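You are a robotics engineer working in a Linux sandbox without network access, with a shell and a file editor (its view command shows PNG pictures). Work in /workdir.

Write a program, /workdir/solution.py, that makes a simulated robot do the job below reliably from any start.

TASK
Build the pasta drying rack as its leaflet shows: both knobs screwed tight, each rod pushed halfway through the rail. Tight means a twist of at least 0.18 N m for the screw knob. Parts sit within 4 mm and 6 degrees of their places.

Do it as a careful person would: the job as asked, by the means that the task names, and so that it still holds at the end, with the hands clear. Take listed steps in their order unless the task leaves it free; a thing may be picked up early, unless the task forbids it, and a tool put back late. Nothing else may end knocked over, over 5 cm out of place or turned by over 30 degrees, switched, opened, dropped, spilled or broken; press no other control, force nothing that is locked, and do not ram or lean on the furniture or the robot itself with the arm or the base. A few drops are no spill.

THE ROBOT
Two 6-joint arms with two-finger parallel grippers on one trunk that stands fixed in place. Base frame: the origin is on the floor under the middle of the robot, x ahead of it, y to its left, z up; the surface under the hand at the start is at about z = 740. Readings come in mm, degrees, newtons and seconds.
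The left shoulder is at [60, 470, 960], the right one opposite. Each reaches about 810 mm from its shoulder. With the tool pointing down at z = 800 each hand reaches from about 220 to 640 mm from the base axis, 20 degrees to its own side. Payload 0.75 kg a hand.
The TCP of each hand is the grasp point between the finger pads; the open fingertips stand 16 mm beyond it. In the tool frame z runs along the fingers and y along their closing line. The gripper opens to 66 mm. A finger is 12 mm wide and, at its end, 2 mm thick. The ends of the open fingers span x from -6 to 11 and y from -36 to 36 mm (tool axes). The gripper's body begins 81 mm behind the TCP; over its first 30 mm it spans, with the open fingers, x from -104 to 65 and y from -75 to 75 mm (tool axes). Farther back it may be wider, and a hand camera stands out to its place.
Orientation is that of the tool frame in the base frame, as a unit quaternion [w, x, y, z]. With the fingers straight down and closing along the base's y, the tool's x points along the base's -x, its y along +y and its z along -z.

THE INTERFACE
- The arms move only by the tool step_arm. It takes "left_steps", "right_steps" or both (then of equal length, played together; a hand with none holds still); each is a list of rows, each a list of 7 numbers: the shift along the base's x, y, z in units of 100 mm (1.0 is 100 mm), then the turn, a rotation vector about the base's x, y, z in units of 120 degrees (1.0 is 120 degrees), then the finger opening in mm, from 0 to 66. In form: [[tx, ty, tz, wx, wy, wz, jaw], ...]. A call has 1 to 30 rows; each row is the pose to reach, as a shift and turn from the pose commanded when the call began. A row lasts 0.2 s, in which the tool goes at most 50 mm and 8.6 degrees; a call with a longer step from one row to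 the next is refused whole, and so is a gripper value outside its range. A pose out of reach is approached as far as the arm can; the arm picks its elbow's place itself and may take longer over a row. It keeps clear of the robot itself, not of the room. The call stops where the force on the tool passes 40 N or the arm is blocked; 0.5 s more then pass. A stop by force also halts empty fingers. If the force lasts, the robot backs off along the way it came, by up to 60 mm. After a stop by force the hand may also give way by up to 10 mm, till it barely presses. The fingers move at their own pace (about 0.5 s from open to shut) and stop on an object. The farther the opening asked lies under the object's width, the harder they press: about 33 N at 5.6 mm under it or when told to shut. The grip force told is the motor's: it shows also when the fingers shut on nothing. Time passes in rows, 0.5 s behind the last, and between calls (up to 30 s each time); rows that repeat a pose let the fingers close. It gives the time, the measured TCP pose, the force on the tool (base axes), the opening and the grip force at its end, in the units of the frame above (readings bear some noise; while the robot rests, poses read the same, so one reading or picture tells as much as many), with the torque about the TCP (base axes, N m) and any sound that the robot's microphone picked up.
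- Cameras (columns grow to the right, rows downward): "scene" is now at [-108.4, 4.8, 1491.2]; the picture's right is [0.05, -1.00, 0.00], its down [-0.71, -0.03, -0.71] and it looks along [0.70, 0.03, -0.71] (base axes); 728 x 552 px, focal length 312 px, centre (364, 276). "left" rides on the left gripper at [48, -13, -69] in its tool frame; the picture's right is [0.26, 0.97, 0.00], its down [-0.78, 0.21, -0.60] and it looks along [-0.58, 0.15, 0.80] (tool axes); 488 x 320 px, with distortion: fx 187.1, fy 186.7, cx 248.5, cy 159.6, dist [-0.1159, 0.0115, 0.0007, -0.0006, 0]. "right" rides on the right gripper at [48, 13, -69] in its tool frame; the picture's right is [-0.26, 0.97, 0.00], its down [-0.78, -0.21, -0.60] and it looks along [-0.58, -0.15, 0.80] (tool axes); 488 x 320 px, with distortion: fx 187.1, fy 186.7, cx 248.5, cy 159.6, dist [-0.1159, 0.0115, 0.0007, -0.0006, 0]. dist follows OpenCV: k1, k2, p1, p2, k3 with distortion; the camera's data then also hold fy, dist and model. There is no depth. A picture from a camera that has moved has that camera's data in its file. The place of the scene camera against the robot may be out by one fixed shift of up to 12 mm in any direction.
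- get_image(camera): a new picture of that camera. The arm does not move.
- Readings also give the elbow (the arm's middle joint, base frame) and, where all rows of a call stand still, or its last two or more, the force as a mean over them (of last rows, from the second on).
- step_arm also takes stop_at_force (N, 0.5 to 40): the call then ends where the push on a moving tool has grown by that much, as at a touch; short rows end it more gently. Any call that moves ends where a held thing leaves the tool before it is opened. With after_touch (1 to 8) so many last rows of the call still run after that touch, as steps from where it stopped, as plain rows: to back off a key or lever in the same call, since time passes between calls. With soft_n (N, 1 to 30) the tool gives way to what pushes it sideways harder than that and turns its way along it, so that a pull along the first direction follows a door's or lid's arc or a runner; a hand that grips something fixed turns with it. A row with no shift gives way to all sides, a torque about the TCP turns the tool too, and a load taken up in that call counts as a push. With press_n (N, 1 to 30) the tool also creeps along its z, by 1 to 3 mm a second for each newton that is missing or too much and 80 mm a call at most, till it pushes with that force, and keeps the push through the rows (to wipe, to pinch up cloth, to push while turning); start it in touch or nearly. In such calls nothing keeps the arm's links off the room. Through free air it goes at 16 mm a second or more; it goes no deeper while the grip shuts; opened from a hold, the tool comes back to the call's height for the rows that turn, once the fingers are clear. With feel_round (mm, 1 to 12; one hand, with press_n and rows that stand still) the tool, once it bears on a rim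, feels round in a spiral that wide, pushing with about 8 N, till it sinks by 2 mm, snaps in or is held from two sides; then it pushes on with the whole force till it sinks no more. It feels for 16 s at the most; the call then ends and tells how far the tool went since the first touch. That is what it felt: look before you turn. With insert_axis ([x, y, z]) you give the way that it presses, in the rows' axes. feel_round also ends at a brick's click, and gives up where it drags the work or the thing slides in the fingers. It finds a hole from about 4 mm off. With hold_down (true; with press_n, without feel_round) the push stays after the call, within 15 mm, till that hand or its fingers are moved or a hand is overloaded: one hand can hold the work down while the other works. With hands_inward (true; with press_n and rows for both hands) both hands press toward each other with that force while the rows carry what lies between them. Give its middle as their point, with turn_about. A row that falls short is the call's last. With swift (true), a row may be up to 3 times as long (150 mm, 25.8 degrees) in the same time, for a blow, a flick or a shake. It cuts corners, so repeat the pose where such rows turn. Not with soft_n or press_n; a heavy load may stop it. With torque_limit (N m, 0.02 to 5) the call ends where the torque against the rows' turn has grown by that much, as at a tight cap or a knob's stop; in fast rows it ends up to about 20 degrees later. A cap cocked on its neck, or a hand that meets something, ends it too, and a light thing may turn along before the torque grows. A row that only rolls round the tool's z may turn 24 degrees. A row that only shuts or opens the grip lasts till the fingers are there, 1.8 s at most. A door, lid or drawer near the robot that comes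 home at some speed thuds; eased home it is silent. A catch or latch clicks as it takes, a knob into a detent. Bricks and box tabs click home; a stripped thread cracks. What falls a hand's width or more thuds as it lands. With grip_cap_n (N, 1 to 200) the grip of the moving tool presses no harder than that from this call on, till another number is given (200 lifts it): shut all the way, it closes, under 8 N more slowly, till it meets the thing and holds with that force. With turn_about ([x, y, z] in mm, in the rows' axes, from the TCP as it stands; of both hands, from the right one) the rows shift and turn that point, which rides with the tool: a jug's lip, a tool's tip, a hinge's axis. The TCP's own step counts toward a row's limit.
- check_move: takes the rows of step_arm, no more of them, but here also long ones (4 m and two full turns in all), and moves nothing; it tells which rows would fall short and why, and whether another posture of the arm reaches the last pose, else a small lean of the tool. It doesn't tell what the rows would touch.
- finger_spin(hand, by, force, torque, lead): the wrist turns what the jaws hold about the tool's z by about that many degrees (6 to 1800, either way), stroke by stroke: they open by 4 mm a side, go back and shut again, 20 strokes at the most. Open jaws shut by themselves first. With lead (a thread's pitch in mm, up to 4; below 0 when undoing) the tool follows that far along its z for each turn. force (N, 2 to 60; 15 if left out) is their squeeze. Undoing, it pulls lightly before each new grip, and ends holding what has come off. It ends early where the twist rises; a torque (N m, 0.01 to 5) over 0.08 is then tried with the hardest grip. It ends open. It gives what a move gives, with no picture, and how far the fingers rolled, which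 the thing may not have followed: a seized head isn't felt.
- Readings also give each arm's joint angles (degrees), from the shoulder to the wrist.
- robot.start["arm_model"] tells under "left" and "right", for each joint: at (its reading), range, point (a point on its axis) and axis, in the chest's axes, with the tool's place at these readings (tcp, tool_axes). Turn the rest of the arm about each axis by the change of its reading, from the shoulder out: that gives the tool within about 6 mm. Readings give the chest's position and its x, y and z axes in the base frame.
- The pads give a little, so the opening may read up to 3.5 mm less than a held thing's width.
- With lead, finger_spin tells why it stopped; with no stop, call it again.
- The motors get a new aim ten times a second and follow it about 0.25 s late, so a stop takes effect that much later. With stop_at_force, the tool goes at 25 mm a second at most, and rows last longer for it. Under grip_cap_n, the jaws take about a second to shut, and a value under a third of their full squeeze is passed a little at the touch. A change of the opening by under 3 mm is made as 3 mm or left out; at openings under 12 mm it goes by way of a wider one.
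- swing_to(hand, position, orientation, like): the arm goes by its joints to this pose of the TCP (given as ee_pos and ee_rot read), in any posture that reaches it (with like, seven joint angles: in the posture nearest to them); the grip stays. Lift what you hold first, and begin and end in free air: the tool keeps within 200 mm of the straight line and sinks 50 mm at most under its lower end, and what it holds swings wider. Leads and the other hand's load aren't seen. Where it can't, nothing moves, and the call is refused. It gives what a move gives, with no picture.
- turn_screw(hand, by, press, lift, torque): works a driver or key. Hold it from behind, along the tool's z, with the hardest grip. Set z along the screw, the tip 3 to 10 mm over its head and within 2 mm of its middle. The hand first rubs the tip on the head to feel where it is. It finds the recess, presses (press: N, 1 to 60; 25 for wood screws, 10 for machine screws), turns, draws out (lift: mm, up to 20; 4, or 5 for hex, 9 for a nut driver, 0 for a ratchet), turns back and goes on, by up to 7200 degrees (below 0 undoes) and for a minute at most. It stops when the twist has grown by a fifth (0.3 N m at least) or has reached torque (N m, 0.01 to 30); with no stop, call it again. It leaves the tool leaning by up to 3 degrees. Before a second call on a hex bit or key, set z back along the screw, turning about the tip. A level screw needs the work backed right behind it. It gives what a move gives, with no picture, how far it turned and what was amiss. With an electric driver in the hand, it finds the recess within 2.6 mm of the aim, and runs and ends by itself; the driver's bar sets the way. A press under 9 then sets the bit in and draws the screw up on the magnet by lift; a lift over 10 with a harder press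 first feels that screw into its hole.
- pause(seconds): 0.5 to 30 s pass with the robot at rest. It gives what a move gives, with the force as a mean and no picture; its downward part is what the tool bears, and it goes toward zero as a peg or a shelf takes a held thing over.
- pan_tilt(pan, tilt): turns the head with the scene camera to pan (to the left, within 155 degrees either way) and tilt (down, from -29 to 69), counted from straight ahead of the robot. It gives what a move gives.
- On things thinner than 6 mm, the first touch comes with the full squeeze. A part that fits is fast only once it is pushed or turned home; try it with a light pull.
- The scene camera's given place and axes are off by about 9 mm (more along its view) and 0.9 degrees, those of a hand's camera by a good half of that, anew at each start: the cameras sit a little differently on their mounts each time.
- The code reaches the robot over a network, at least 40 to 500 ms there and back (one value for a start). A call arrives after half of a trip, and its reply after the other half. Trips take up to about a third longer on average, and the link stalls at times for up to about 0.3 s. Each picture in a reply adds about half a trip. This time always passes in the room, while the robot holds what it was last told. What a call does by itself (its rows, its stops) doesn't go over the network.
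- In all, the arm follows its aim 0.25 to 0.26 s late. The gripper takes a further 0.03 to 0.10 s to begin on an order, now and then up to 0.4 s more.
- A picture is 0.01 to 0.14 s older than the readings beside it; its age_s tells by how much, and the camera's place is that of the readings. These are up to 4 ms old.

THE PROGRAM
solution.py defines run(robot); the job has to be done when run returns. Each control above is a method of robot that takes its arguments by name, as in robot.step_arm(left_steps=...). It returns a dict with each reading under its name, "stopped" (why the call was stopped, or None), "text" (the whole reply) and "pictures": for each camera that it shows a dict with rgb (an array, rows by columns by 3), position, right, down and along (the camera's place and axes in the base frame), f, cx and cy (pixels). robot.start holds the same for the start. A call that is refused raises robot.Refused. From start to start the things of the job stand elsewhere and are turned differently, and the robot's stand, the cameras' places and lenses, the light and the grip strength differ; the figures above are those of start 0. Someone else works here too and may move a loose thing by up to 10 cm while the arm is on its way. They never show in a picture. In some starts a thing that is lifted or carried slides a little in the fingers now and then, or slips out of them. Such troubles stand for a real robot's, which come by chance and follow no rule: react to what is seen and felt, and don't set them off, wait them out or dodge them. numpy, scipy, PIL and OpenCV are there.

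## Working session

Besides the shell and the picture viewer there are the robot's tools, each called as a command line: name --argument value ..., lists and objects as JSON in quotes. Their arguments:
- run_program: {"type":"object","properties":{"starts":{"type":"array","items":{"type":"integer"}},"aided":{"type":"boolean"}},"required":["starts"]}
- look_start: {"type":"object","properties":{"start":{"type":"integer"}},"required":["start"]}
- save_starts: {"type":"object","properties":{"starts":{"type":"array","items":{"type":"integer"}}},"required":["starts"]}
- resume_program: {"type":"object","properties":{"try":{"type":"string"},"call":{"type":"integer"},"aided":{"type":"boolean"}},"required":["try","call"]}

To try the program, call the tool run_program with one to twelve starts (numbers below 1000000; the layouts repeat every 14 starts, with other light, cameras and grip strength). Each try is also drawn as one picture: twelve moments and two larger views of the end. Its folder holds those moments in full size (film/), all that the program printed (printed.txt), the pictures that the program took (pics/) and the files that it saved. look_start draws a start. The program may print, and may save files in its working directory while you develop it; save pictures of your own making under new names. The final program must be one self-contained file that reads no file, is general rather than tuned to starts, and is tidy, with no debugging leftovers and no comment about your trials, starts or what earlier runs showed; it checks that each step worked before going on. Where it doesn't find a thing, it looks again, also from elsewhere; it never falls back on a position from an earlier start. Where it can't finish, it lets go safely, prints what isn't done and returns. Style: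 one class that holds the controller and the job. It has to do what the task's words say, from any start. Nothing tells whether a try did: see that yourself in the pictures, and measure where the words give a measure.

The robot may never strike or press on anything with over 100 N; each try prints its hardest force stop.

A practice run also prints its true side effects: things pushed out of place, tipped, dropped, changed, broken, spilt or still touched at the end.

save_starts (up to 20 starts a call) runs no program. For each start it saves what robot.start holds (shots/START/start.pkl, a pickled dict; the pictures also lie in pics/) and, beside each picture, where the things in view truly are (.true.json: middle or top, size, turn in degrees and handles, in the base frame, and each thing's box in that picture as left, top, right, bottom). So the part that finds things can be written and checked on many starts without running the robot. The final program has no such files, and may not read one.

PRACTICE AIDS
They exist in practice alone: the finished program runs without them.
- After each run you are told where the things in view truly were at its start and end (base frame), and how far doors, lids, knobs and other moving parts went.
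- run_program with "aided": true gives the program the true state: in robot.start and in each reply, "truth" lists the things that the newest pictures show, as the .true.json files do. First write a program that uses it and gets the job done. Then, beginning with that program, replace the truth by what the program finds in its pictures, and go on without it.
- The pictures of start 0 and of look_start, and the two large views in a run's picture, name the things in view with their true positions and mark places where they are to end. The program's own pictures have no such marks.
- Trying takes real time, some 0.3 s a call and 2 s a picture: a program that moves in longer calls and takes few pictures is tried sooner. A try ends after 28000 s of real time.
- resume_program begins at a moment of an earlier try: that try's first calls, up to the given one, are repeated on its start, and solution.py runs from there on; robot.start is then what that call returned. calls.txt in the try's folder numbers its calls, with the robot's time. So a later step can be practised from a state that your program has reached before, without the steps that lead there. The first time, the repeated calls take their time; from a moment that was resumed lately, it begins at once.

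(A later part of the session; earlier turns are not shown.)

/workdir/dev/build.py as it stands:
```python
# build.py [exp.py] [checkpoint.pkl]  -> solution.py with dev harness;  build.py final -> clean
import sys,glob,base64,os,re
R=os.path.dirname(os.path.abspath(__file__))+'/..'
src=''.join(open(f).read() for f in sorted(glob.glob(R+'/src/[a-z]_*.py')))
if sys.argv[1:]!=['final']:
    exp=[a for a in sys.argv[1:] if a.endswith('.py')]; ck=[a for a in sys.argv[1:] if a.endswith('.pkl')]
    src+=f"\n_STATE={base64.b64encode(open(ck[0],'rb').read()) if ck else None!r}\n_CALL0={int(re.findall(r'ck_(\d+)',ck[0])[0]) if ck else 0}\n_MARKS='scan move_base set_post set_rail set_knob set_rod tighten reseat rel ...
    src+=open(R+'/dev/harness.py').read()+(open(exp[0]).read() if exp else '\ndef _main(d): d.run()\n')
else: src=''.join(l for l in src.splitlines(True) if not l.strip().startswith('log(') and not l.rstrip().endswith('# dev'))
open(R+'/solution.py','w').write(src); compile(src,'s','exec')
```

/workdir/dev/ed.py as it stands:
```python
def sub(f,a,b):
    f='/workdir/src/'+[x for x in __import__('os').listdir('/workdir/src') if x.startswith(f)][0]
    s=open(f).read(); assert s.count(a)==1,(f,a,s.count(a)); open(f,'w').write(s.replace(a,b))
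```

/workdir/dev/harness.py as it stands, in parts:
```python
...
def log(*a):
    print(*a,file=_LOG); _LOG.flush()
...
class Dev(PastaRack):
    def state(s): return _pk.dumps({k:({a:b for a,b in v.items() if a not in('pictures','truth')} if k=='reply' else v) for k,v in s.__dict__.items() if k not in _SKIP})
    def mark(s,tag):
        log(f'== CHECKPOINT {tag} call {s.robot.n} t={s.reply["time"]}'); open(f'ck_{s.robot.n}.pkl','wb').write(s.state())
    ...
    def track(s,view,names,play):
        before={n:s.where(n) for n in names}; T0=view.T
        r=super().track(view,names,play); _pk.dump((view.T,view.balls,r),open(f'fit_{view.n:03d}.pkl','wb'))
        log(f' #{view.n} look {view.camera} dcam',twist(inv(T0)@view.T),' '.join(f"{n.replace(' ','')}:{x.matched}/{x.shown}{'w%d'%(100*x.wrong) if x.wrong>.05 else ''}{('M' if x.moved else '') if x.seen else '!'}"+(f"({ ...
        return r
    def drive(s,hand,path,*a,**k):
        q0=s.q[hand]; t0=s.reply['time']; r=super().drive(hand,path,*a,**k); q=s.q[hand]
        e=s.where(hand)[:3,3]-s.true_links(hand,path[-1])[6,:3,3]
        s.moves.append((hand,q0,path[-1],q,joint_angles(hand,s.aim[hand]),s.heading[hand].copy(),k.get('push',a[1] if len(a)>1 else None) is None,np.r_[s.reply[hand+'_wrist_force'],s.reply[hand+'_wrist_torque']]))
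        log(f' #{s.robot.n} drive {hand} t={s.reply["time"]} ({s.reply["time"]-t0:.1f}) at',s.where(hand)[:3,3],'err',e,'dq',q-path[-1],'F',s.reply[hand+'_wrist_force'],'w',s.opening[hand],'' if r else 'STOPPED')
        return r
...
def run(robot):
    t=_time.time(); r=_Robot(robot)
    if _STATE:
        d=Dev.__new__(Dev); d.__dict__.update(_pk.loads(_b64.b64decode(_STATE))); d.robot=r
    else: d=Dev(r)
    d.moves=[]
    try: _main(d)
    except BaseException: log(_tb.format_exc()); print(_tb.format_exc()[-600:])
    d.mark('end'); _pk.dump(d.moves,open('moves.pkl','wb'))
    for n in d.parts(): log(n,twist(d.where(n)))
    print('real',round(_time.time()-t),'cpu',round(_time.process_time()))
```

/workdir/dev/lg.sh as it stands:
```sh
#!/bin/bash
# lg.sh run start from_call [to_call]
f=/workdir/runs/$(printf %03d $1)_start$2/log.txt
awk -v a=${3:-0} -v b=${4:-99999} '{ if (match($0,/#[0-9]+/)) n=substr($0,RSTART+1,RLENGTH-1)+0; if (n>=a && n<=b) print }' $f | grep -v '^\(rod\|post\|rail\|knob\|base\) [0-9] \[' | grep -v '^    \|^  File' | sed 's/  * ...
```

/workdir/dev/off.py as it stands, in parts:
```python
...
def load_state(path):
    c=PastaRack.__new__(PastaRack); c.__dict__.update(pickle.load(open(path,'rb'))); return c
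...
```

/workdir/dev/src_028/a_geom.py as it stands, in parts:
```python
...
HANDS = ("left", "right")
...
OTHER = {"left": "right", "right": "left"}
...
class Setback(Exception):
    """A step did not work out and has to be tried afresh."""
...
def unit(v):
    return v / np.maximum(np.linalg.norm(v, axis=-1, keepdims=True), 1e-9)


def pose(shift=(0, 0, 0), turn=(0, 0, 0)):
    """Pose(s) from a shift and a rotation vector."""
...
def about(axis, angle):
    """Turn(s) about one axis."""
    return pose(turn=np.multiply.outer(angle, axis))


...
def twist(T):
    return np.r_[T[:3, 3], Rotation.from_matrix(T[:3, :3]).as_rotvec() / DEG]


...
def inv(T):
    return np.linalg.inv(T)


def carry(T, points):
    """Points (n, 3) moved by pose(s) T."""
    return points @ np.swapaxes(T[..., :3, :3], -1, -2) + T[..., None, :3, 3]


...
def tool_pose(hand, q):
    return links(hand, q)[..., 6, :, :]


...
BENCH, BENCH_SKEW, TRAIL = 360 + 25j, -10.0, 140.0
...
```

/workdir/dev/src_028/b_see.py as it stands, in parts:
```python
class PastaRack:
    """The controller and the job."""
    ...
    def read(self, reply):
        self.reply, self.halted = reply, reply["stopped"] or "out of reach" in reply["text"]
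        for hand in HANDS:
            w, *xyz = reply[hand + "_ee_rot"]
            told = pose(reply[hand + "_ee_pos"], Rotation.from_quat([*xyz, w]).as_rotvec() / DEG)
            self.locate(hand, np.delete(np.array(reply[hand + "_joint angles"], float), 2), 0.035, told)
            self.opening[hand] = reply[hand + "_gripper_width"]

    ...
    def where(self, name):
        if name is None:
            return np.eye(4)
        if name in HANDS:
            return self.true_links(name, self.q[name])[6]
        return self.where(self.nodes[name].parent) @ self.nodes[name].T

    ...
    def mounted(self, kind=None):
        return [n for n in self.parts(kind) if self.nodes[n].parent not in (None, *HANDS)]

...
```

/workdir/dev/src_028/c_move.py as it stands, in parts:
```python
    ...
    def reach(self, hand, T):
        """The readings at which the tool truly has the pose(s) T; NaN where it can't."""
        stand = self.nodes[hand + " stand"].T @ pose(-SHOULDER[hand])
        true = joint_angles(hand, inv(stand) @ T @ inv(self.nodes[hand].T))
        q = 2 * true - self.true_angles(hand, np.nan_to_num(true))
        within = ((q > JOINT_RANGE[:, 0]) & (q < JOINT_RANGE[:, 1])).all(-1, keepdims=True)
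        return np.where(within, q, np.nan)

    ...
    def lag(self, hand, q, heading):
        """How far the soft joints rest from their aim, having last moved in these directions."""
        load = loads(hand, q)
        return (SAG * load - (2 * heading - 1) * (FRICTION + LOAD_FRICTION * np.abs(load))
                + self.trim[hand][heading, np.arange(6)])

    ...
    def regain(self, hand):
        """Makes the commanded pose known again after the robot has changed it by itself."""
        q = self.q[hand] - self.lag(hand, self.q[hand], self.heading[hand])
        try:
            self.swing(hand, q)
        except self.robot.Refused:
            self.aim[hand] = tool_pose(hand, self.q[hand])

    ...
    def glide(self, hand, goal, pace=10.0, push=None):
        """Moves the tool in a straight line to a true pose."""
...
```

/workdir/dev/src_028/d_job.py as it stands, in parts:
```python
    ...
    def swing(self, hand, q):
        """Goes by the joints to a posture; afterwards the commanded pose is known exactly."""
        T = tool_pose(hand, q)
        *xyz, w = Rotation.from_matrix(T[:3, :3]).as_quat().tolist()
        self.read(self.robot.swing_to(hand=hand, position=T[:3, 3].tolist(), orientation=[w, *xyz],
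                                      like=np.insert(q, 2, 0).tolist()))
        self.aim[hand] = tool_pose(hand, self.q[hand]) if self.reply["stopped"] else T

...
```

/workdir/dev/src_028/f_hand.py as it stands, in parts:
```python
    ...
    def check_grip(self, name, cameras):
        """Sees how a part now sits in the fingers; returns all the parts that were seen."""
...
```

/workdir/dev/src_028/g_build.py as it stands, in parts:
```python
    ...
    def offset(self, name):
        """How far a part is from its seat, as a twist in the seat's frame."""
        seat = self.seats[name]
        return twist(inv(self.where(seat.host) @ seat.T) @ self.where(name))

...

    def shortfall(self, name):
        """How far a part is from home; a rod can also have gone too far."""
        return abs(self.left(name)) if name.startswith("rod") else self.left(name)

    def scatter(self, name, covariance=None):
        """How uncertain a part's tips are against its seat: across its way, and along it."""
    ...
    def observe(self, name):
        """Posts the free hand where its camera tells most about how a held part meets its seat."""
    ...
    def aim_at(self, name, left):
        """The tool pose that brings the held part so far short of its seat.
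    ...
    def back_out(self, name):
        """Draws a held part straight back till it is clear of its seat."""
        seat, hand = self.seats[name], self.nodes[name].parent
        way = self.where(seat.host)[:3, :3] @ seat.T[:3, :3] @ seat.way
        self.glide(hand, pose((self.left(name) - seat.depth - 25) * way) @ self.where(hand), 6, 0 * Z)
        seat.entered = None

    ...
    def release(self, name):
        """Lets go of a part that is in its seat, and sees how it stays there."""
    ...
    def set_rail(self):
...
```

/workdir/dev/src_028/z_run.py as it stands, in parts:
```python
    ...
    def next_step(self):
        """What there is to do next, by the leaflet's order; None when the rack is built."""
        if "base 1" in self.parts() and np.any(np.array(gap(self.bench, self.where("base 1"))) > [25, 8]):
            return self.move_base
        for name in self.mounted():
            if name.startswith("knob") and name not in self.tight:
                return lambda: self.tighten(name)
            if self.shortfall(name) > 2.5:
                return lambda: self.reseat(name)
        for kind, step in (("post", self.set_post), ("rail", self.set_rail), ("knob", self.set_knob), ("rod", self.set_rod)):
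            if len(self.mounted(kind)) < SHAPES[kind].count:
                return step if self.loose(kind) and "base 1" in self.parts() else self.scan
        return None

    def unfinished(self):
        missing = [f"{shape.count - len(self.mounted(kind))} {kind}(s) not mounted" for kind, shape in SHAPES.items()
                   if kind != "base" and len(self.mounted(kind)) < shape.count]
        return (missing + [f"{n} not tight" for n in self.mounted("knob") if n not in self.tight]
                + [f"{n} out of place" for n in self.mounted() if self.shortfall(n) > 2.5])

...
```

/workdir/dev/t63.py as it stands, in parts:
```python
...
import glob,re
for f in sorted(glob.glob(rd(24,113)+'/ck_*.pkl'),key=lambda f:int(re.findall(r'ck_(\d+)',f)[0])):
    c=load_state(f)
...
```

```bash
cd /workdir/dev && cat ed.py && python3 - <<'E'
from ed import sub
sub('g','''    def offset(self, name):
        """How far a part is from its seat, as a twist in the seat's frame."""
        seat = self.seats[name]
        return twist(inv(self.where(seat.host) @ seat.T) @ self.where(name))

    def left(self, name):
        """How far a part still has to go along its way."""
        return -self.offset(name)[:3] @ self.seats[name].way
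''','''    def offsets(self, name):
        """How far a part's tips are from their places, in its seat's frame."""
        seat = self.seats[name]
        return carry(inv(self.where(seat.host) @ seat.T) @ self.where(name), seat.tips) - seat.tips

    def left(self, name):
        """How far a part still has to go along its way, by the tip that lags most."""
        return -(self.offsets(name) @ self.seats[name].way).min()
''')
sub('g','''seat.T @ pose(-left * seat.way) @ inv(grip)''','''seat.T @ pose(seat.lead - left * seat.way) @ inv(grip)''')
sub('g','''        seen = self.check_grip(name, [hand, OTHER[hand]])
        for _ in range(2):
            if name not in seen or not seen.intersection(self.seats[name].guides) or (self.scatter(name) > limits).any():
                self.observe(name)
                seen |= self.check_grip(name, [OTHER[hand]])
        if name not in seen:
            raise Setback(f"the {name} can't be seen in the fingers")
''','''        seen = self.check_grip(name, [hand, OTHER[hand]])
        for _ in range(2):
            if name not in seen or seen.isdisjoint(guides) or (self.scatter(name) > limits).any():
                self.observe(name)
                seen |= self.check_grip(name, [OTHER[hand]])
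        if name not in seen or seen.isdisjoint(guides):
            raise Setback(f"the {name} can't be seen along with its seat")
''')
sub('g','''        hand = self.nodes[name].parent
        seen = self.check_grip''','''        hand, guides = self.nodes[name].parent, self.seats[name].guides
        seen = self.check_grip''')
sub('g','''        """Draws a held part straight back till it is clear of its seat."""
        seat, hand = self.seats[name], self.nodes[name].parent
        way = self.where(seat.host)[:3, :3] @ seat.T[:3, :3] @ seat.way
        self.glide(hand, pose((self.left(name) - seat.depth - 25) * way) @ self.where(hand), 6, 0 * Z)
        seat.entered = None
''','''        """Draws a held part straight back till it is clear of its seat; one that is tilted would jam and is first set level."""
        seat, hand = self.seats[name], self.nodes[name].parent
        way, seat.entered = self.where(seat.host)[:3, :3] @ seat.T[:3, :3] @ seat.way, None
        if np.ptp(self.offsets(name) @ seat.way) > 4:
            self.glide(hand, self.aim_at(name, self.left(name) + 2), 3, 0 * Z)
        self.glide(hand, pose((self.left(name) - seat.depth - 25) * way) @ self.where(hand), 6, 0 * Z)
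''')
sub('g','''SimpleNamespace(hold=plan.hold, entered=None, **seat)''','''SimpleNamespace(hold=plan.hold, entered=None, lead=np.zeros(3), **seat)''')
sub('g','''                    return self.release(name)
            self.back_out(name)
''','''                    return self.release(name)
            miss = self.offsets(name).mean(0)
            seat.lead = np.clip(seat.lead - 0.4 * (miss - miss @ seat.way * seat.way), -1.5, 1.5)
            self.back_out(name)
''')
sub('g','''        depth, with its tips ahead; the guides are the parts that show where it has to go in.
''','''        depth, with its tips ahead; the guides are the parts that show where it has to go in.
        After a miss, the aim is given a lead to the other side.
''')
sub('z','''np.linalg.norm(self.offset(held[0])[:3]) < seat.depth + 20''','''np.linalg.norm(self.offsets(held[0]).mean(0)) < seat.depth + 20''')
sub('c','''                self.regain(hand)
                return False''','''                self.regain()
                return False''')
sub('c','''    def regain(self, hand):
        """Makes the commanded pose known again after the robot has changed it by itself."""
        q = self.q[hand] - self.lag(hand, self.q[hand], self.heading[hand])
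        try:
            self.swing(hand, q)
        except self.robot.Refused:
            self.aim[hand] = tool_pose(hand, self.q[hand])
''','''    def regain(self):
        """Makes the commanded poses known again; a stop of one arm resets those of both."""
        for hand in HANDS:
            try:
                self.swing(hand, self.q[hand] - self.lag(hand, self.q[hand], self.heading[hand]))
            except self.robot.Refused:
                self.aim[hand] = tool_pose(hand, self.q[hand])
''')
sub('c','''        if self.halted:
            self.regain(hand)
''','''        if self.halted:
            self.regain()
''')
sub('z','''        self.regain(hand)
''','''        self.regain()
''')
sub('f','''        path = self.reach(hand, track @ grip)
        self.drive(hand, path[~np.isnan(path[:, 0])], 12, push=0 * Z)
''','''        path, way = self.reach(hand, track @ grip), unit((track[-1] @ grip - self.where(hand))[:3, 3])
        self.drive(hand, path[~np.isnan(path[:, 0])], 12, push=DRAG * way + 2 * Z)
''')
sub('a','''BENCH, BENCH_SKEW, TRAIL = 360 + 25j, -10.0, 140.0''','''BENCH, BENCH_SKEW, TRAIL, DRAG = 360 + 25j, -10.0, 140.0, 8.0''')
E
python3 - <<'E'
p='/workdir/dev/harness.py'; s=open(p).read()
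s=s.replace('''    def mark(s,tag):''','''    def offset(s,name):
        seat=s.seats[name]; return twist(inv(s.where(seat.host)@seat.T)@s.where(name))
    def mark(s,tag):''')
s=s.replace('''d.robot=r
    else''','''d.robot=r
        for _s in d.seats.values(): _s.lead=getattr(_s,'lead',np.zeros(3))
    else''')
open(p,'w').write(s)
E
cd /workdir; grep -n 'regain\|offset(' src/*; grep -h -B1 -A1 'w 3[45]\.' runs/028_start*/log.txt | grep 'drive' | grep 'w 3[45]\.' | awk '{$1="";$2="";$4="";$5="";print}' | sed 's/  */ /g; s/\[ /[/g; s/ \]/]/g; s/-0\. /0 /g; s/\. / /g; s/\.\]/]/g' | sed 's/dq \[[^]]*\]//' | head -40; cat dev/ver.py | head -20
```

```text
def sub(f,a,b):
    f='/workdir/src/'+[x for x in __import__('os').listdir('/workdir/src') if x.startswith(f)][0]
    s=open(f).read(); assert s.count(a)==1,(f,a,s.count(a)); open(f,'w').write(s.replace(a,b))
src/c_move.py:115:                self.regain()
src/c_move.py:119:    def regain(self):
src/c_move.py:214:            self.regain()
src/g_build.py:70:        log("   offset", self.offset(name), "sd", self.scatter(name).round(2).tolist())
src/g_build.py:152:        log("   final", self.offset(name), self.scatter(name))
src/z_run.py:6:        self.regain()
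src/z_run.py:46:        log("   verify", {n: np.r_[self.offset(n), self.scatter(n)].round(1).tolist() for n in self.mounted()}, self.suspects)
 left at [325.8 194.7 783.3] err [3.3 -2.8 1.3]  F [11.7, -10.7, -11.1] w 34.7
 left at [338.6 4.9 780.8] err [4.1 -1.2 0.1]  F [11.3, -15.2, -8.2] w 34.7
 left at [335.7 213.4 774.2] err [-43.9 54.1 -6.7]  F [-1.1, 4.0, 2.6] w 34.7 STOPPED
 left at [342.1 206.1 779.4] err [-41.1 51.9 -1.9]  F [-5.7, 6.7, 1.8] w 34.7 STOPPED
 left at [380.5 171.2 778.1] err [-0.3 9.7 -3.2]  F [-9.1, 16.6, 3.3] w 34.7
 left at [374.8 221.9 781.4] err [1.3 -7.9 0.1]  F [9.1, -13.3, -1.4] w 34.8
 left at [477.5 -11 780] err [8.1 5.4 0.1]  F [14.2, -9.5, -5.9] w 34.7
 right at [342.1 -91.5 781.9] err [1.3 3.4 -0.4]  F [8.4, 12.6, -8.4] w 34.7
 right at [304.9 -172.9 782.4] err [2.1 2.8 0.2]  F [10.3, 12.2, -6.3] w 34.7
 left at [381.2 146.4 781.4] err [-2.9 -4.9 -0.4]  F [7.5, -13.7, -6.1] w 34.7
 left at [406.5 157.1 782.5] err [3.5 -1 0.8]  F [12.6, -9.2, -8.3] w 34.7
 right at [368.1 -106.9 781.1] err [5 -5.8 -0.2]  F [9.7, 6.3, -6.0] w 34.7
 right at [473.1 -328.7 921.8] err [0.1 -0.3 0.2]  F [0.7, 0.9, -4.5] w 35.5
 right at [479 -357.3 940.4] err [1.1 0.8 0.2]  F [0.3, 0.5, -4.6] w 35.5
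 right at [333.1 -106.1 781.6] err [0.3 3.9 0]  F [8.1, 14.8, -7.6] w 34.8
 left at [373.8 151.6 781.5] err [-4 0.8 -0]  F [-12.5, 8.7, 4.8] w 34.8
 left at [402.3 -42.4 781] err [3.8 3.2 0.1]  F [13.9, -13.1, -6.3] w 34.7
 left at [377.7 184.5 775.7] err [-4.7 8.3 -6.1]  F [-9.3, 10.6, 0.6] w 34.9
 right at [337 -73.4 782.7] err [3.6 -0.9 0.1]  F [11.6, 11.8, -5.8] w 34.7
 right at [383.6 -292.3 921.8] err [0.6 1.8 2.9]  F [-1.4, 0.8, -6.1] w 35.5
 right at [392.3 -322.5 934.9] err [1.1 1.8 1.2]  F [-1.8, 1.3, -5.9] w 35.5
 left at [359.4 147.2 780.6] err [-2.7 -5.6 -0.4]  F [6.3, -13.3, -4.8] w 34.6
 right at [336.9 -122.6 781.3] err [4.2 -2.6 -1.5]  F [8.4, 5.8, -6.6] w 34.6
 left at [353.3 -31.8 777.1] err [25.3 16.8 -3.8]  F [3.6, 15.2, 0.7] w 35.0
 right at [336.5 -84 782.4] err [3.8 2.6 0.9]  F [9.6, 13.7, 0.0] w 34.7
 left at [377.4 177.1 781.7] err [2.6 -0.2 -0.6]  F [9.0, -6.3, -2.2] w 34.7
 right at [336 -107.6 789.9] err [3.7 3.2 1.1]  F [-10.5, 0.6, -3.4] w 35.0
 left at [297 11.2 776.1] err [7.4 14.3 -6.4]  F [-0.4, 16.9, -0.6] w 35.3
 right at [350.3 -88.8 780.6] err [-6.1 10.2 -0.8]  F [6.5, 14.8, -1.9] w 34.9
 left at [391.2 151.2 782.9] err [9.3 11.5 -0.5]  F [11.7, 0.4, -8.4] w 34.7
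 right at [487.3 -252.4 919.1] err [0.1 0.6 0.8]  F [-1.7, 0.2, -4.2] w 35.5
 right at [497.2 -284 933.4] err [1.9 0.3 2.1]  F [-3.4, 1.2, -4.6] w 35.5
 right at [287.1 -70 779.9] err [14.5 -5.1 -0.6]  F [13.6, 7.9, -3.5] w 34.6
 right at [290.9 35.9 779.8] err [14.6 -12.1 -2.1]  F [-0.5, -21.0, 2.4] w 34.6
 left at [282.8 68.1 781.6] err [4.4 -3.8 0.3]  F [8.0, -14.5, -8.0] w 34.6
 right at [493.5 -114.8 780.1] err [12.5 -16.2 -0.1]  F [-7.7, -16.1, 1.3] w 34.6
 right at [320.4 -235.6 782.6] err [4.6 -2.5 -0.2]  F [11.2, 2.7, -7.1] w 34.6
 left at [309.7 143.4 784.9] err [-4.6 -9 1.1]  F [2.3, -13.9, -0.9] w 34.6
 right at [338.6 -112.5 780.2] err [4 3.9 0.1]  F [8.8, 13.3, -8.3] w 34.6
 left at [379.1 148.5 782.4] err [3.8 1.1 0.2]  F [11.1, -6.8, -4.7] w 34.6
import sys,re
from off import *
run=int(sys.argv[1])
for s in map(int,sys.argv[2:]):
    log=open(rd(run,s)+'/log.txt').read()
    cks=[(m[0],int(m[1])) for m in re.findall(r'CHECKPOINT (\w+).*? call (\d+)',log)]
    for k,(tag,n) in enumerate(cks[:-1]):
        if tag!='verify': continue
        n1=cks[k+1][1]
        ns=[i for i in range(n+1,n1+1) if os.path.exists(f'{rd(run,s)}/fit_{i:03d}.pkl')]
        c=load_state(f'{rd(run,s)}/ck_{n1}.pkl')
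        views=[]
        for i in ns:
            b,v=load_photo(run,s,i); v.T,v.balls,v.fits=pickle.load(open(f'{rd(run,s)}/fit_{i:03d}.pkl','rb'))
            if views: views[-1].base=b.where('base 1')
            views.append(v)
        v.base=c.where('base 1'); c.align(views)
        b=load_state(f'{rd(run,s)}/ck_{n}.pkl')
        R=c.mounted('rod'); x0=np.array([c.offset(r)[0] for r in R])
        for r in R: c.gauge(r,views)
```

```bash
cd /workdir && python3 dev/build.py && cd dev && cat off.py | head -40 && cat > sf.py <<'E'
from off import *
import glob
for run in (25,28):
  for d in sorted(glob.glob(f'/workdir/runs/{run:03d}_start*')):
    R={}
    for f in sorted(glob.glob(d+'/ck_*.pkl'),key=lambda f:int(f.split('ck_')[1][:-4])):
        c=load_state(f)
        for n in c.mounted():
            if n[:4] in('post','rail'): R.setdefault(n,[]).append(c.left(n))
    print(d[-3:],{n:(round(min(v),1),round(max(v),1)) for n,v in R.items()}.__repr__().replace('np.float64',''))
E
python3 sf.py
```

```text
# offline helpers
import pickle, json, glob, time, os
D=os.path.dirname(os.path.abspath(__file__))
exec(''.join(open(f).read() for f in sorted(glob.glob(D+'/../src/[a-z]_*.py'))))
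np.set_printoptions(suppress=True,linewidth=220,precision=2)
class Fake:
    def __init__(s,start): s.start=start
    def get_image(s,camera): return {'pictures':{camera:s.pic}}
def start_of(s): return pickle.load(open(f'{D}/../shots/{s}/start.pkl','rb'))
KIND={'slate base':'base','square post':'post','drilled rail':'rail','screw knob':'knob','drying rod':'rod'}
def truth_parts(things):
    out=[]
    for t in things:
        k=KIND.get(t['name'])
        if not k: continue
        c=t['centre']; z={'rail':752,'rod':758}.get(k,740)
        out.append((k,pose([c[0],c[1],z],[0,0,t['yaw']+(90 if k=='rod' else 0)])))
    return out
def truth_of(s): return truth_parts(json.load(open(f'{D}/../shots/{s%14}/pics/000_scene.true.json'))['things'])
def overlay(view,res,z=2,balls=False):
    im=np.clip(view.image*200,0,255).astype(np.uint8); im=cv2.resize(im,None,fx=z,fy=z,interpolation=cv2.INTER_CUBIC)
    for f in res.values():
        if not f.shown: continue
        for uv,g,b in zip(f.uv,f.good,getattr(f,'bad',~f.good)): cv2.circle(im,tuple(int(v) for v in (uv+.5)*z),1,((0,255,0) if getattr(f,'seen',1) else (0,200,255)) if g else (255,0,0) if b else (255,255,0),-1)
    if balls:
        P=carry(inv(view.T),view.balls[:,:3])
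        for p,r in zip(P,view.balls[:,3]):
            if p[2]<=r*.5: continue
            u=unit(p); a=unit(np.cross(u,[0,1,0.01])); b=np.cross(u,a); d=np.linalg.norm(p)
            if d<=r: continue
            t=np.linspace(0,2*np.pi,40)[:,None]; c=u*np.sqrt(d*d-r*r)+r*(np.cos(t)*a+np.sin(t)*b)
            ok=c[:,2]>.3*np.linalg.norm(c,axis=1)
            if ok.sum()>2: cv2.polylines(im,[((project(view.lens,c[ok])+.5)*z).astype(np.int32)],False,(0,150,255),1)
    return im
def grid(ims,cols,path):
    from PIL import Image
    h=max(i.shape[0] for i in ims);w=max(i.shape[1] for i in ims)
    W=np.zeros((h*((len(ims)+cols-1)//cols),w*cols,3),np.uint8)
    for k,i in enumerate(ims): W[k//cols*h:k//cols*h+i.shape[0],k%cols*w:k%cols*w+i.shape[1]]=i
    Image.fromarray(W).save(path)
124 {'post 1': ((0.0), (0.2)), 'post 2': ((0.0), (0.1)), 'rail 1': ((0.3), (1.3))}
125 {'post 1': ((0.0), (0.1)), 'post 2': ((0.0), (0.1)), 'rail 1': ((0.5), (0.9))}
126 {'post 1': ((0.0), (0.1)), 'post 2': ((-0.0), (0.0)), 'rail 1': ((0.2), (0.8))}
127 {'post 1': ((0.1), (0.5)), 'post 2': ((0.0), (0.1)), 'rail 1': ((0.1), (1.1))}
128 {'post 2': ((0.1), (0.1)), 'post 1': ((-0.0), (0.1)), 'rail 1': ((0.2), (1.0))}
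129 {'post 1': ((0.0), (0.1)), 'post 2': ((0.0), (0.1)), 'rail 1': ((0.1), (0.5))}
130 {'post 1': ((0.0), (0.1)), 'post 2': ((0.0), (0.1)), 'rail 1': ((0.2), (0.5))}
131 {'post 1': ((-0.0), (0.1)), 'post 2': ((-0.0), (0.0)), 'rail 1': ((0.3), (0.8))}
132 {'post 1': ((0.0), (0.1)), 'post 2': ((0.0), (0.0)), 'rail 1': ((0.3), (0.7))}
133 {'post 1': ((0.0), (0.2)), 'post 2': ((-0.1), (0.1)), 'rail 1': ((0.5), (0.8))}
134 {'post 1': ((0.0), (0.1)), 'post 2': ((0.0), (0.1)), 'rail 1': ((0.5), (1.0))}
135 {'post 1': ((0.1), (0.3)), 'post 2': ((-0.0), (0.1)), 'rail 1': ((0.1), (1.1))}
136 {'post 1': ((0.0), (0.1)), 'post 2': ((-0.1), (0.0)), 'rail 1': ((0.3), (0.7))}
137 {'post 1': ((0.0), (0.2)), 'post 2': ((0.0), (0.1)), 'rail 1': ((0.3), (0.6))}
138 {'post 2': ((0.1), (0.2)), 'post 1': ((0.1), (0.2)), 'rail 1': ((0.5), (0.9))}
139 {'post 2': ((-0.0), (0.1)), 'post 1': ((-0.0), (0.0)), 'rail 1': ((0.3), (0.8))}
140 {'post 2': ((0.0), (0.1)), 'post 1': ((0.0), (0.1)), 'rail 1': ((0.3), (0.8))}
141 {'post 1': ((0.0), (0.1)), 'post 2': ((-0.0), (0.1)), 'rail 1': ((0.2), (0.6))}
142 {'post 1': ((0.1), (0.1)), 'post 2': ((-0.0), (0.0)), 'rail 1': ((0.3), (0.6))}
143 {'post 2': ((0.0), (0.5)), 'post 1': ((0.1), (0.3)), 'rail 1': ((30.2), (32.3))}
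144 {'post 1': ((-0.0), (0.0)), 'post 2': ((-0.0), (0.1)), 'rail 1': ((0.5), (1.3))}
145 {'post 1': ((-0.0), (0.1)), 'post 2': ((0.0), (0.1)), 'rail 1': ((0.3), (0.9))}
146 {'post 1': ((0.1), (0.1)), 'post 2': ((-0.0), (0.0)), 'rail 1': ((0.5), (2.3))}
147 {'post 1': ((0.1), (0.1)), 'post 2': ((0.0), (0.1)), 'rail 1': ((0.5), (0.8))}
```

```bash
cd /workdir/dev && python3 - <<'E'
from ed import sub
sub('g','''    def shortfall(self, name):
        """How far a part is from home; a rod can also have gone too far."""
        return abs(self.left(name)) if name.startswith("rod") else self.left(name)
''','''    def misplaced(self, name):
        """Whether a part is short of home; a rod can also have gone too far."""
        return abs(self.left(name)) > 2.5 if name.startswith("rod") else self.left(name) > 3.5
''')
sub('z','if self.shortfall(name) > 2.5:','if self.misplaced(name):')
sub('z','if self.shortfall(n) > 2.5]','if self.misplaced(n)]')
E
cat > e12.py <<'E'
_tries=[0]
def _aim(s,name,left):
    T=PastaRack.aim_at(s,name,left)
    if name=='rail 1' and _tries[0]<3:
        seat=s.seats[name]; A=s.where(seat.host)@seat.T@pose(seat.tips[_tries[0]%2]); seat.lead=np.zeros(3)
        T=A@about(Z,1.0)@inv(A)@T
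        if left==seat.depth-7: T=pose(-3*Z)@T
    return T
def _back(s,name):
    log('BACK',s.offsets(name).ravel()); PastaRack.back_out(s,name); _tries[0]+=1
Dev.aim_at=_aim; Dev.back_out=_back
def _main(d):
    d.set_rail()
E
cd .. && python3 dev/build.py dev/e12.py runs/028_start143/ck_164.pkl
```

```text
(no output)
```

resume_program --try "028_start143" --call 164

```text
start 143: the program ran to its end; ended at 358 s after 82 calls; force stops 0; side effects: none; picture: runs/029_start143/film.png
truly, at the start (base frame, mm): slate base middle [562.0, 112.0, 760.0], turned -3.0 degrees; square post middle [575.0, -182.0, 832.0], turned -95.0 degrees; square post middle [673.0, -115.0, 832.0], turned -114.0 degrees; drilled rail middle [666.0, -366.0, 752.0], turned -29.0 degrees; drying rod middle [520.0, 418.0, 758.0], turned -54.0 degrees; drying rod middle [538.0, 394.0, 758.0], turned -54.0 degrees; drying rod middle [556.0, 370.0, 758.0], turned -54.0 degrees; drying rod middle [574.0, 346.0, 758.0], turned -54.0 degrees; drying rod middle [591.0, 322.0, 758.0], turned -54.0 degrees; drying rod middle [609.0, 298.0, 758.0], turned -54.0 degrees; drying rod middle [627.0, 274.0, 758.0], turned -54.0 degrees; screw knob middle [440.0, -116.0, 754.0], turned -142.0 degrees; screw knob middle [386.0, -11.0, 754.0], turned 37.0 degrees; rod rest middle [573.0, 347.0, 749.0], turned -54.0 degrees
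truly, at the end (base frame, mm): slate base middle [355.0, 49.0, 760.0], turned 78.0 degrees; square post middle [381.0, 177.0, 850.0], turned -101.0 degrees; square post middle [330.0, -78.0, 850.0], turned 168.0 degrees; drilled rail middle [355.0, 49.0, 920.0], turned 78.0 degrees; drying rod middle [520.0, 418.0, 758.0], turned -54.0 degrees; drying rod middle [538.0, 394.0, 758.0], turned -54.0 degrees; drying rod middle [556.0, 370.0, 758.0], turned -54.0 degrees; drying rod middle [574.0, 346.0, 758.0], turned -54.0 degrees; drying rod middle [591.0, 322.0, 758.0], turned -54.0 degrees; drying rod middle [609.0, 298.0, 758.0], turned -54.0 degrees; drying rod middle [627.0, 274.0, 758.0], turned -54.0 degrees; screw knob middle [440.0, -116.0, 754.0], turned -142.0 degrees; screw knob middle [440.0, -242.0, 754.0], turned 57.0 degrees; rod rest middle [573.0, 347.0, 749.0], turned -54.0 degrees
real 149 cpu 13
```

```bash
cd /workdir && dev/lg.sh 29 143 180 260 | grep -v 'look right' | cut -c1-190
```

```text
 #181 drive left t=297.6 (5.8) at [308.4 192.9 969.4] err [-2 -0.9 -1.1] dq [0.5 -0.2 0.2 0.3 -0.6 -0.2] F [0.8, 1.0, 2.9] w 65.6 
 #182 drive right t=298.8 (1.2) at [356.3 29.8 978.2] err [-2 -1.5 -1.6] dq [0.1 -0.2 0.6 0 0.1 0.1] F [0.3, 2.1, 3.2] w 25.5 
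 #184 look left dcam [0.2 -0.1 0.2 0 0.2 -0] base1:67/68 post1:73/78 post2:59/60 rail1:121/126(2.7mm,0.2d)
 offset [4.4 0.2 50.1 -0.2 -0.2 1] sd [0.68, 0.46]
 #185 drive right t=300.4 (1.6) at [357.6 31.3 965.8] err [-1.3 -2.6 -2.9] dq [-0.1 0 0.3 0.2 0.5 -0.1] F [-4.2, -6.6, -0.9] w 25.5 
 #187 look left dcam [0.2 -0.1 0 0 0 0] base1:69/69 post1:66/77 post2:59/60 rail1:110/120
 offset [2.8 1.4 36.9 -0.4 -0.7 1] sd [0.61, 0.4]
 #188 drive right t=302.7 (2.3) at [359.6 34.4 954.3] err [0.8 0.3 0.4] dq [-0.1 0.1 -0.3 0.3 0.2 -0.3] F [1.3, 1.2, 3.0] w 25.5 
 #190 look left dcam [-0.1 -0.1 -0.1 0 0 0] base1:69/70 post1:67/78 post2:50/51 rail1:126/131
 offset [-1.1 2.8 24.4 -0.6 -5.1 0.8] sd [0.66, 0.51]
BACK [0.5 0.9 12.9 -0.5 4.4 35.9]
 #191 drive right t=304.9 (2.2) at [358.4 34 965.4] err [0.8 0.8 -1.4] dq [0 0.5 -0.5 0.1 0.3 -0] F [6.9, 11.3, -0.1] w 25.5 
 #192 drive right t=306.5 (1.6) at [360.9 34 986.6] err [2.4 0 -2] dq [0 0.3 -0.3 -0.5 -0.1 0.6] F [0.3, 0.3, -5.9] w 25.5 
 #193 drive right t=307.4 (0.9) at [354.6 35.9 978.6] err [0.4 2.1 -1.3] dq [0.1 0.5 -0.5 0 0 0.1] F [5.9, 10.2, -0.3] w 25.5 
 #195 look left dcam [-0.1 0.2 0 0 0 -0] base1:73/74 post1:69/77 post2:61/62 rail1:103/113
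 offset [-2.8 -2.4 49.9 -0.3 -1.1 0.9] sd [0.7, 0.47]
 #196 drive right t=309.1 (1.7) at [356.2 34.5 967.5] err [2.1 1.3 -1.4] dq [-0.1 0.6 -0.7 -0.1 0.1 -0.1] F [7.2, 12.3, -0.6] w 25.5 
 #198 look left dcam [0 0.1 -0.1 0 0 0] base1:74/75 post1:68/77 post2:60/62 rail1:113/122
 offset [-1.8 -0.5 39.1 0.1 0 1] sd [0.62, 0.39]
 #199 drive right t=311.3 (2.2) at [355.7 32.9 958.3] err [1.7 -0.3 4.5] dq [-0.1 -0.3 -0.2 0 0 0.1] F [5.5, 7.8, -0.1] w 25.5 
 #201 look left dcam [-0.1 0 -0.1 0 0 -0] base1:74/74 post1:67/77 post2:61/62 rail1:117/122
 offset [-0.2 -0.6 30.5 0.5 2.1 0.7] sd [0.66, 0.47]
BACK [-0.5 -2.1 35.3 -0.7 1.1 25.8]
 #202 drive right t=313.1 (1.8) at [355.8 33 964.4] err [1.5 -0.5 -1.6] dq [-0.1 0.1 0 -0.1 -0.2 0.1] F [-7.0, -10.1, -4.0] w 25.5 
 #203 drive right t=314.9 (1.8) at [356.8 33.8 990.9] err [0.9 0.8 2.3] dq [0 0.1 -0.5 -0.2 0.2 0.2] F [-0.6, 0.0, -6.3] w 25.5 
 #204 drive left t=317.5 (2.6) at [321.5 216.3 992.8] err [-1.6 -1.7 -0.8] dq [0.4 0.1 0.2 0.4 -0.1 -0] F [1.0, -1.0, -5.2] w 65.6 
 #205 drive right t=318.7 (1.2) at [358.2 34.5 974.6] err [-0.4 1.6 -5.1] dq [0.1 0.7 -0.4 0 0.1 0] F [-2.8, -3.5, -0.1] w 25.5 
 #207 look left dcam [-0.2 0.2 0 0 0 -0] base1:55/57 post1:76/80 post2:52/54 rail1:135/139
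 offset [-1.7 1 46 -0.1 -0.4 1.1] sd [0.61, 0.42]
 #208 drive right t=320.3 (1.6) at [357.3 33.3 967] err [-1.3 0.5 -1.8] dq [0.1 0.2 -0.1 0 0.1 -0.1] F [8.0, 12.0, -1.2] w 25.5 
 #210 look left dcam [0 0 0.1 0 0 -0] base1:60/62 post1:78/80 post2:51/52 rail1:130/136
 offset [-0.3 0.7 38.4 0 -0.2 1.1] sd [0.57, 0.38]
 #211 drive right t=322.6 (2.3) at [358.2 32.7 954] err [-0.5 -0.1 0.3] dq [0 -0.1 0.1 0.2 0.1 -0.1] F [-0.4, 1.7, 4.0] w 25.5 
 #213 look left dcam [-0.1 0 0 0 0 -0] base1:58/60 post1:72/80 post2:41/41 rail1:115/117
 offset [-0.6 1.6 24.1 -0.3 -5.3 0.9] sd [0.69, 0.56]
BACK [1.1 -0.5 12.1 -0.1 3.6 36.2]
 #214 drive right t=324.8 (2.2) at [357 31.1 965.5] err [-0.8 -0.6 -1.6] dq [0.1 0 0.2 -0.1 0 -0.1] F [6.5, 9.9, -0.6] w 25.5 
 #215 drive right t=326.4 (1.6) at [358.2 30.7 990.2] err [1.2 -0.3 1.9] dq [-0.1 -0.2 0.2 -0.1 -0.3 0.1] F [-0.3, 0.6, -6.1] w 25.5 
 #216 drive right t=327.6 (1.2) at [356.5 31.8 979.3] err [0.7 -0.1 -0.5] dq [0 0.3 -0.7 -0.5 0.7 0.5] F [-0.9, -1.8, 0.9] w 25.5 
 #218 look left dcam [-0.1 0 0.1 0 0 0] base1:60/62 post1:76/80 post2:51/52 rail1:127/135
 offset [0 1.1 50 0.7 -1.4 -0.1] sd [0.72, 0.54]
 #219 drive right t=329.2 (1.6) at [357 31.4 968] err [1.6 -0.6 -1.2] dq [-0.1 0.2 -0.1 -0.1 0.1 0.2] F [6.8, 10.5, -0.1] w 25.5 
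 #221 look left dcam [0 0 0 0 0 0] base1:58/60 post1:74/80 post2:51/52 rail1:126/132
 offset [0.4 1.5 39.5 -0.2 -0.3 -0.5] sd [0.62, 0.43]
 #222 drive right t=331.3 (2.1) at [356.1 31.2 957.8] err [0.5 -0.7 1] dq [-0.2 -0.3 0.5 0.4 -0.5 -0.4] F [2.2, 1.1, 2.8] w 25.5 
 #224 look left dcam [-0.2 0.1 0 0.1 0 0] base1:57/59 post1:74/80 post2:49/50 rail1:135/140
 offset [0.7 0.6 30.3 -0.3 2.4 -0.1] sd [0.69, 0.54]
BACK [0.3 0.9 35.8 0.1 0.3 24.9]
 #225 drive right t=333.1 (1.8) at [357.9 32.4 971.1] err [2.4 0 4.8] dq [-0.2 -0.1 -0.6 0.1 0.4 -0.1] F [-6.4, -8.9, -3.4] w 25.5 
 #226 drive right t=334.5 (1.4) at [358.2 33.1 989.5] err [0.3 0.6 1.9] dq [0.1 -0.1 -0.1 -0.2 -0.1 -0.2] F [-0.4, -0.3, -6.1] w 25.5 
 #228 drive left t=344.6 (10.1) at [310.8 150.2 1006.4] err [0.7 3.2 0.7] dq [-0.2 -0.5 0.5 -0.2 0 0.1] F [-0.8, -0.9, 3.5] w 65.6 
 #229 drive right t=345.8 (1.2) at [356.5 32.1 975.4] err [0.9 -0.4 -4.2] dq [-0.1 0.2 0.5 0 -0.7 -0.1] F [1.2, 0.4, 2.3] w 25.5 
 #231 look left dcam [-0.3 -0.5 0.1 0 0 -0] base1:56/63 post1:80/80 post2:49/52 rail1:143/154
 offset [0 0.6 47 0.1 0.2 -0.1] sd [0.54, 0.41]
 #232 drive right t=347.5 (1.7) at [356.2 31.9 968.3] err [0.8 -0.7 -0.5] dq [-0.1 0 0 -0.1 0 -0.3] F [0.7, 1.7, 2.4] w 25.5 
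 #234 look left dcam [-0.1 0 -0.1 0 0 0] base1:60/69 post1:80/80 post2:50/51 rail1:144/150
 offset [0.3 0.4 39.7 0.2 -0.1 0.1] sd [0.49, 0.35]
 #235 drive right t=349.5 (2.0) at [354.8 31.6 957.3] err [-0.7 -1 0.4] dq [0.1 -0.3 0.4 -0.2 -0.2 0.1] F [1.4, 0.8, 2.3] w 25.5 
 #237 look left dcam [0 0 0.1 0 0 -0] base1:65/71 post1:79/80 post2:49/51 rail1:142/147
 offset [0.7 -0.7 29.1 0.2 0 -0.1] sd [0.46, 0.33]
 #238 drive right t=352.2 (2.7) at [355.6 31.8 929.5] err [0.2 -0.8 4.7] dq [0 -0.6 0.3 0 -0.1 -0.1] F [1.2, 1.4, 5.6] w 25.5 
 #240 look left dcam [0.2 0 0.1 0 0 0.1] base1:64/71 post1:58/58 post2:28/30 rail1:106/107
 offset [0.4 -0.1 0.8 0.3 0.4 0] sd [0.44, 0.34]
 #241 drive right t=353.6 (1.4) at [355.3 32.6 929.3] err [0 0.6 -0.4] dq [-0.1 0 0.2 0.7 -0.4 -0.5] F [4.1, 6.5, 8.4] w 25.5 
 #243 drive right t=355.9 (1.3) at [351.4 21.7 946.7] err [-1.1 -0.7 1.3] dq [0 -0.3 0.3 0.1 0 -0.1] F [4.8, 9.3, -0.6] w 45.6 
 #244 drive right t=357.5 (1.6) at [345.1 4.1 979.2] err [-2.4 -0.9 2] dq [0.1 -0.6 0.6 0.2 -0.2 -0] F [6.0, 9.1, -0.6] w 45.6 
 #246 look left dcam [-0.1 -0.1 -0.1 0 0 0] base1:64/69 post1:58/58 post2:28/28 rail1:141/147
 final [0.5 -0.2 0.7 -0.6 0.1 0.1] [0.5 0.6]
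== CHECKPOINT end call 246 t=357.5
```

```bash
cd /workdir && grep -H 'SETBACK' runs/02[0358]_start*/log.txt | sed 's/runs\///; s/\/log.txt:SETBACK//' | sort | uniq -c | cut -c1-120 | head -70
```

```text
      1 020_start16 the base 1 is not where it was
     11 020_start17 the left arm found no free way
      3 020_start17 the post 1 is not where it was
      1 020_start17 the post 2 is not where it was
      1 020_start17 the rod 2 has shifted in the fingers
     16 020_start19 the post 2 is not where it was
      2 020_start22 the knob 2 is not where it was
      1 020_start23 the base 1 is not where it was
     15 020_start23 the knob 2 is out of reach
      1 020_start26 not seen on the rack: post 2
      1 020_start26 the base 1 is not where it was
      1 020_start26 the left arm found no free way
      1 020_start27 the base 1 is not where it was
     13 020_start27 the knob 2 is not where it was
      1 020_start27 the left arm found no free way home
      1 020_start27 the post 2 is not where it was
      1 023_start101 the right arm does not reach
      1 023_start102 the left arm found no free way
     15 023_start102 the left arm found no free way home
      1 023_start103 the rod 4 is not where it was
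      1 023_start104 the left arm found no free way
      1 023_start104 the rail 1 has slipped out
      7 023_start104 the right arm found no free way home
      1 023_start104 the rod 4 did not stay in its place
      1 023_start105 the hand missed the knob 1
      2 023_start105 the post 1 is out of reach
      1 023_start106 the base 1 is not where it was
      1 023_start106 the rod 2 has slipped out
      1 023_start107 the base 1 is not where it was
      1 023_start107 the post 1 has slipped out
      1 023_start107 the rod 7 is out of reach
      1 023_start108 the base 1 is not where it was
     14 023_start109 it found no way there; nothing moved
      1 023_start109 the left arm found no free way
      1 023_start109 the rod 2 does not go in
      1 023_start110 the base 1 is not where it was
      1 023_start111 the post 1 has slipped out
      1 023_start111 the post 1 is not where it was
      1 023_start111 the post 1 is out of reach
      1 025_start126 the base 1 is not where it was 
      1 025_start128 the knob 2 has shifted in the fingers 
      1 025_start128 the knob 2 is not where it was 
      1 025_start134 the knob 1 has shifted in the fingers 
      1 028_start136 the post 2 does not go in 
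      1 028_start141 the base 1 is not where it was 
      1 028_start143 no rail is within reach 
      1 028_start143 the base 1 is not where it was 
      1 028_start143 the knob 1 did not stay in its place 
      1 028_start145 the base 1 is not where it was 
      1 028_start147 the post 2 does not go in 
      1 028_start147 the post 2 is not where it was 
```

```bash
cd /workdir && python3 dev/build.py; rm -rf runs/02[0-4]_start*/ph_* runs/02[0-4]_start*/pics; df -h /workdir | tail -1
```

```text
/dev/vda        252G  8.7G   73G  11% /
```

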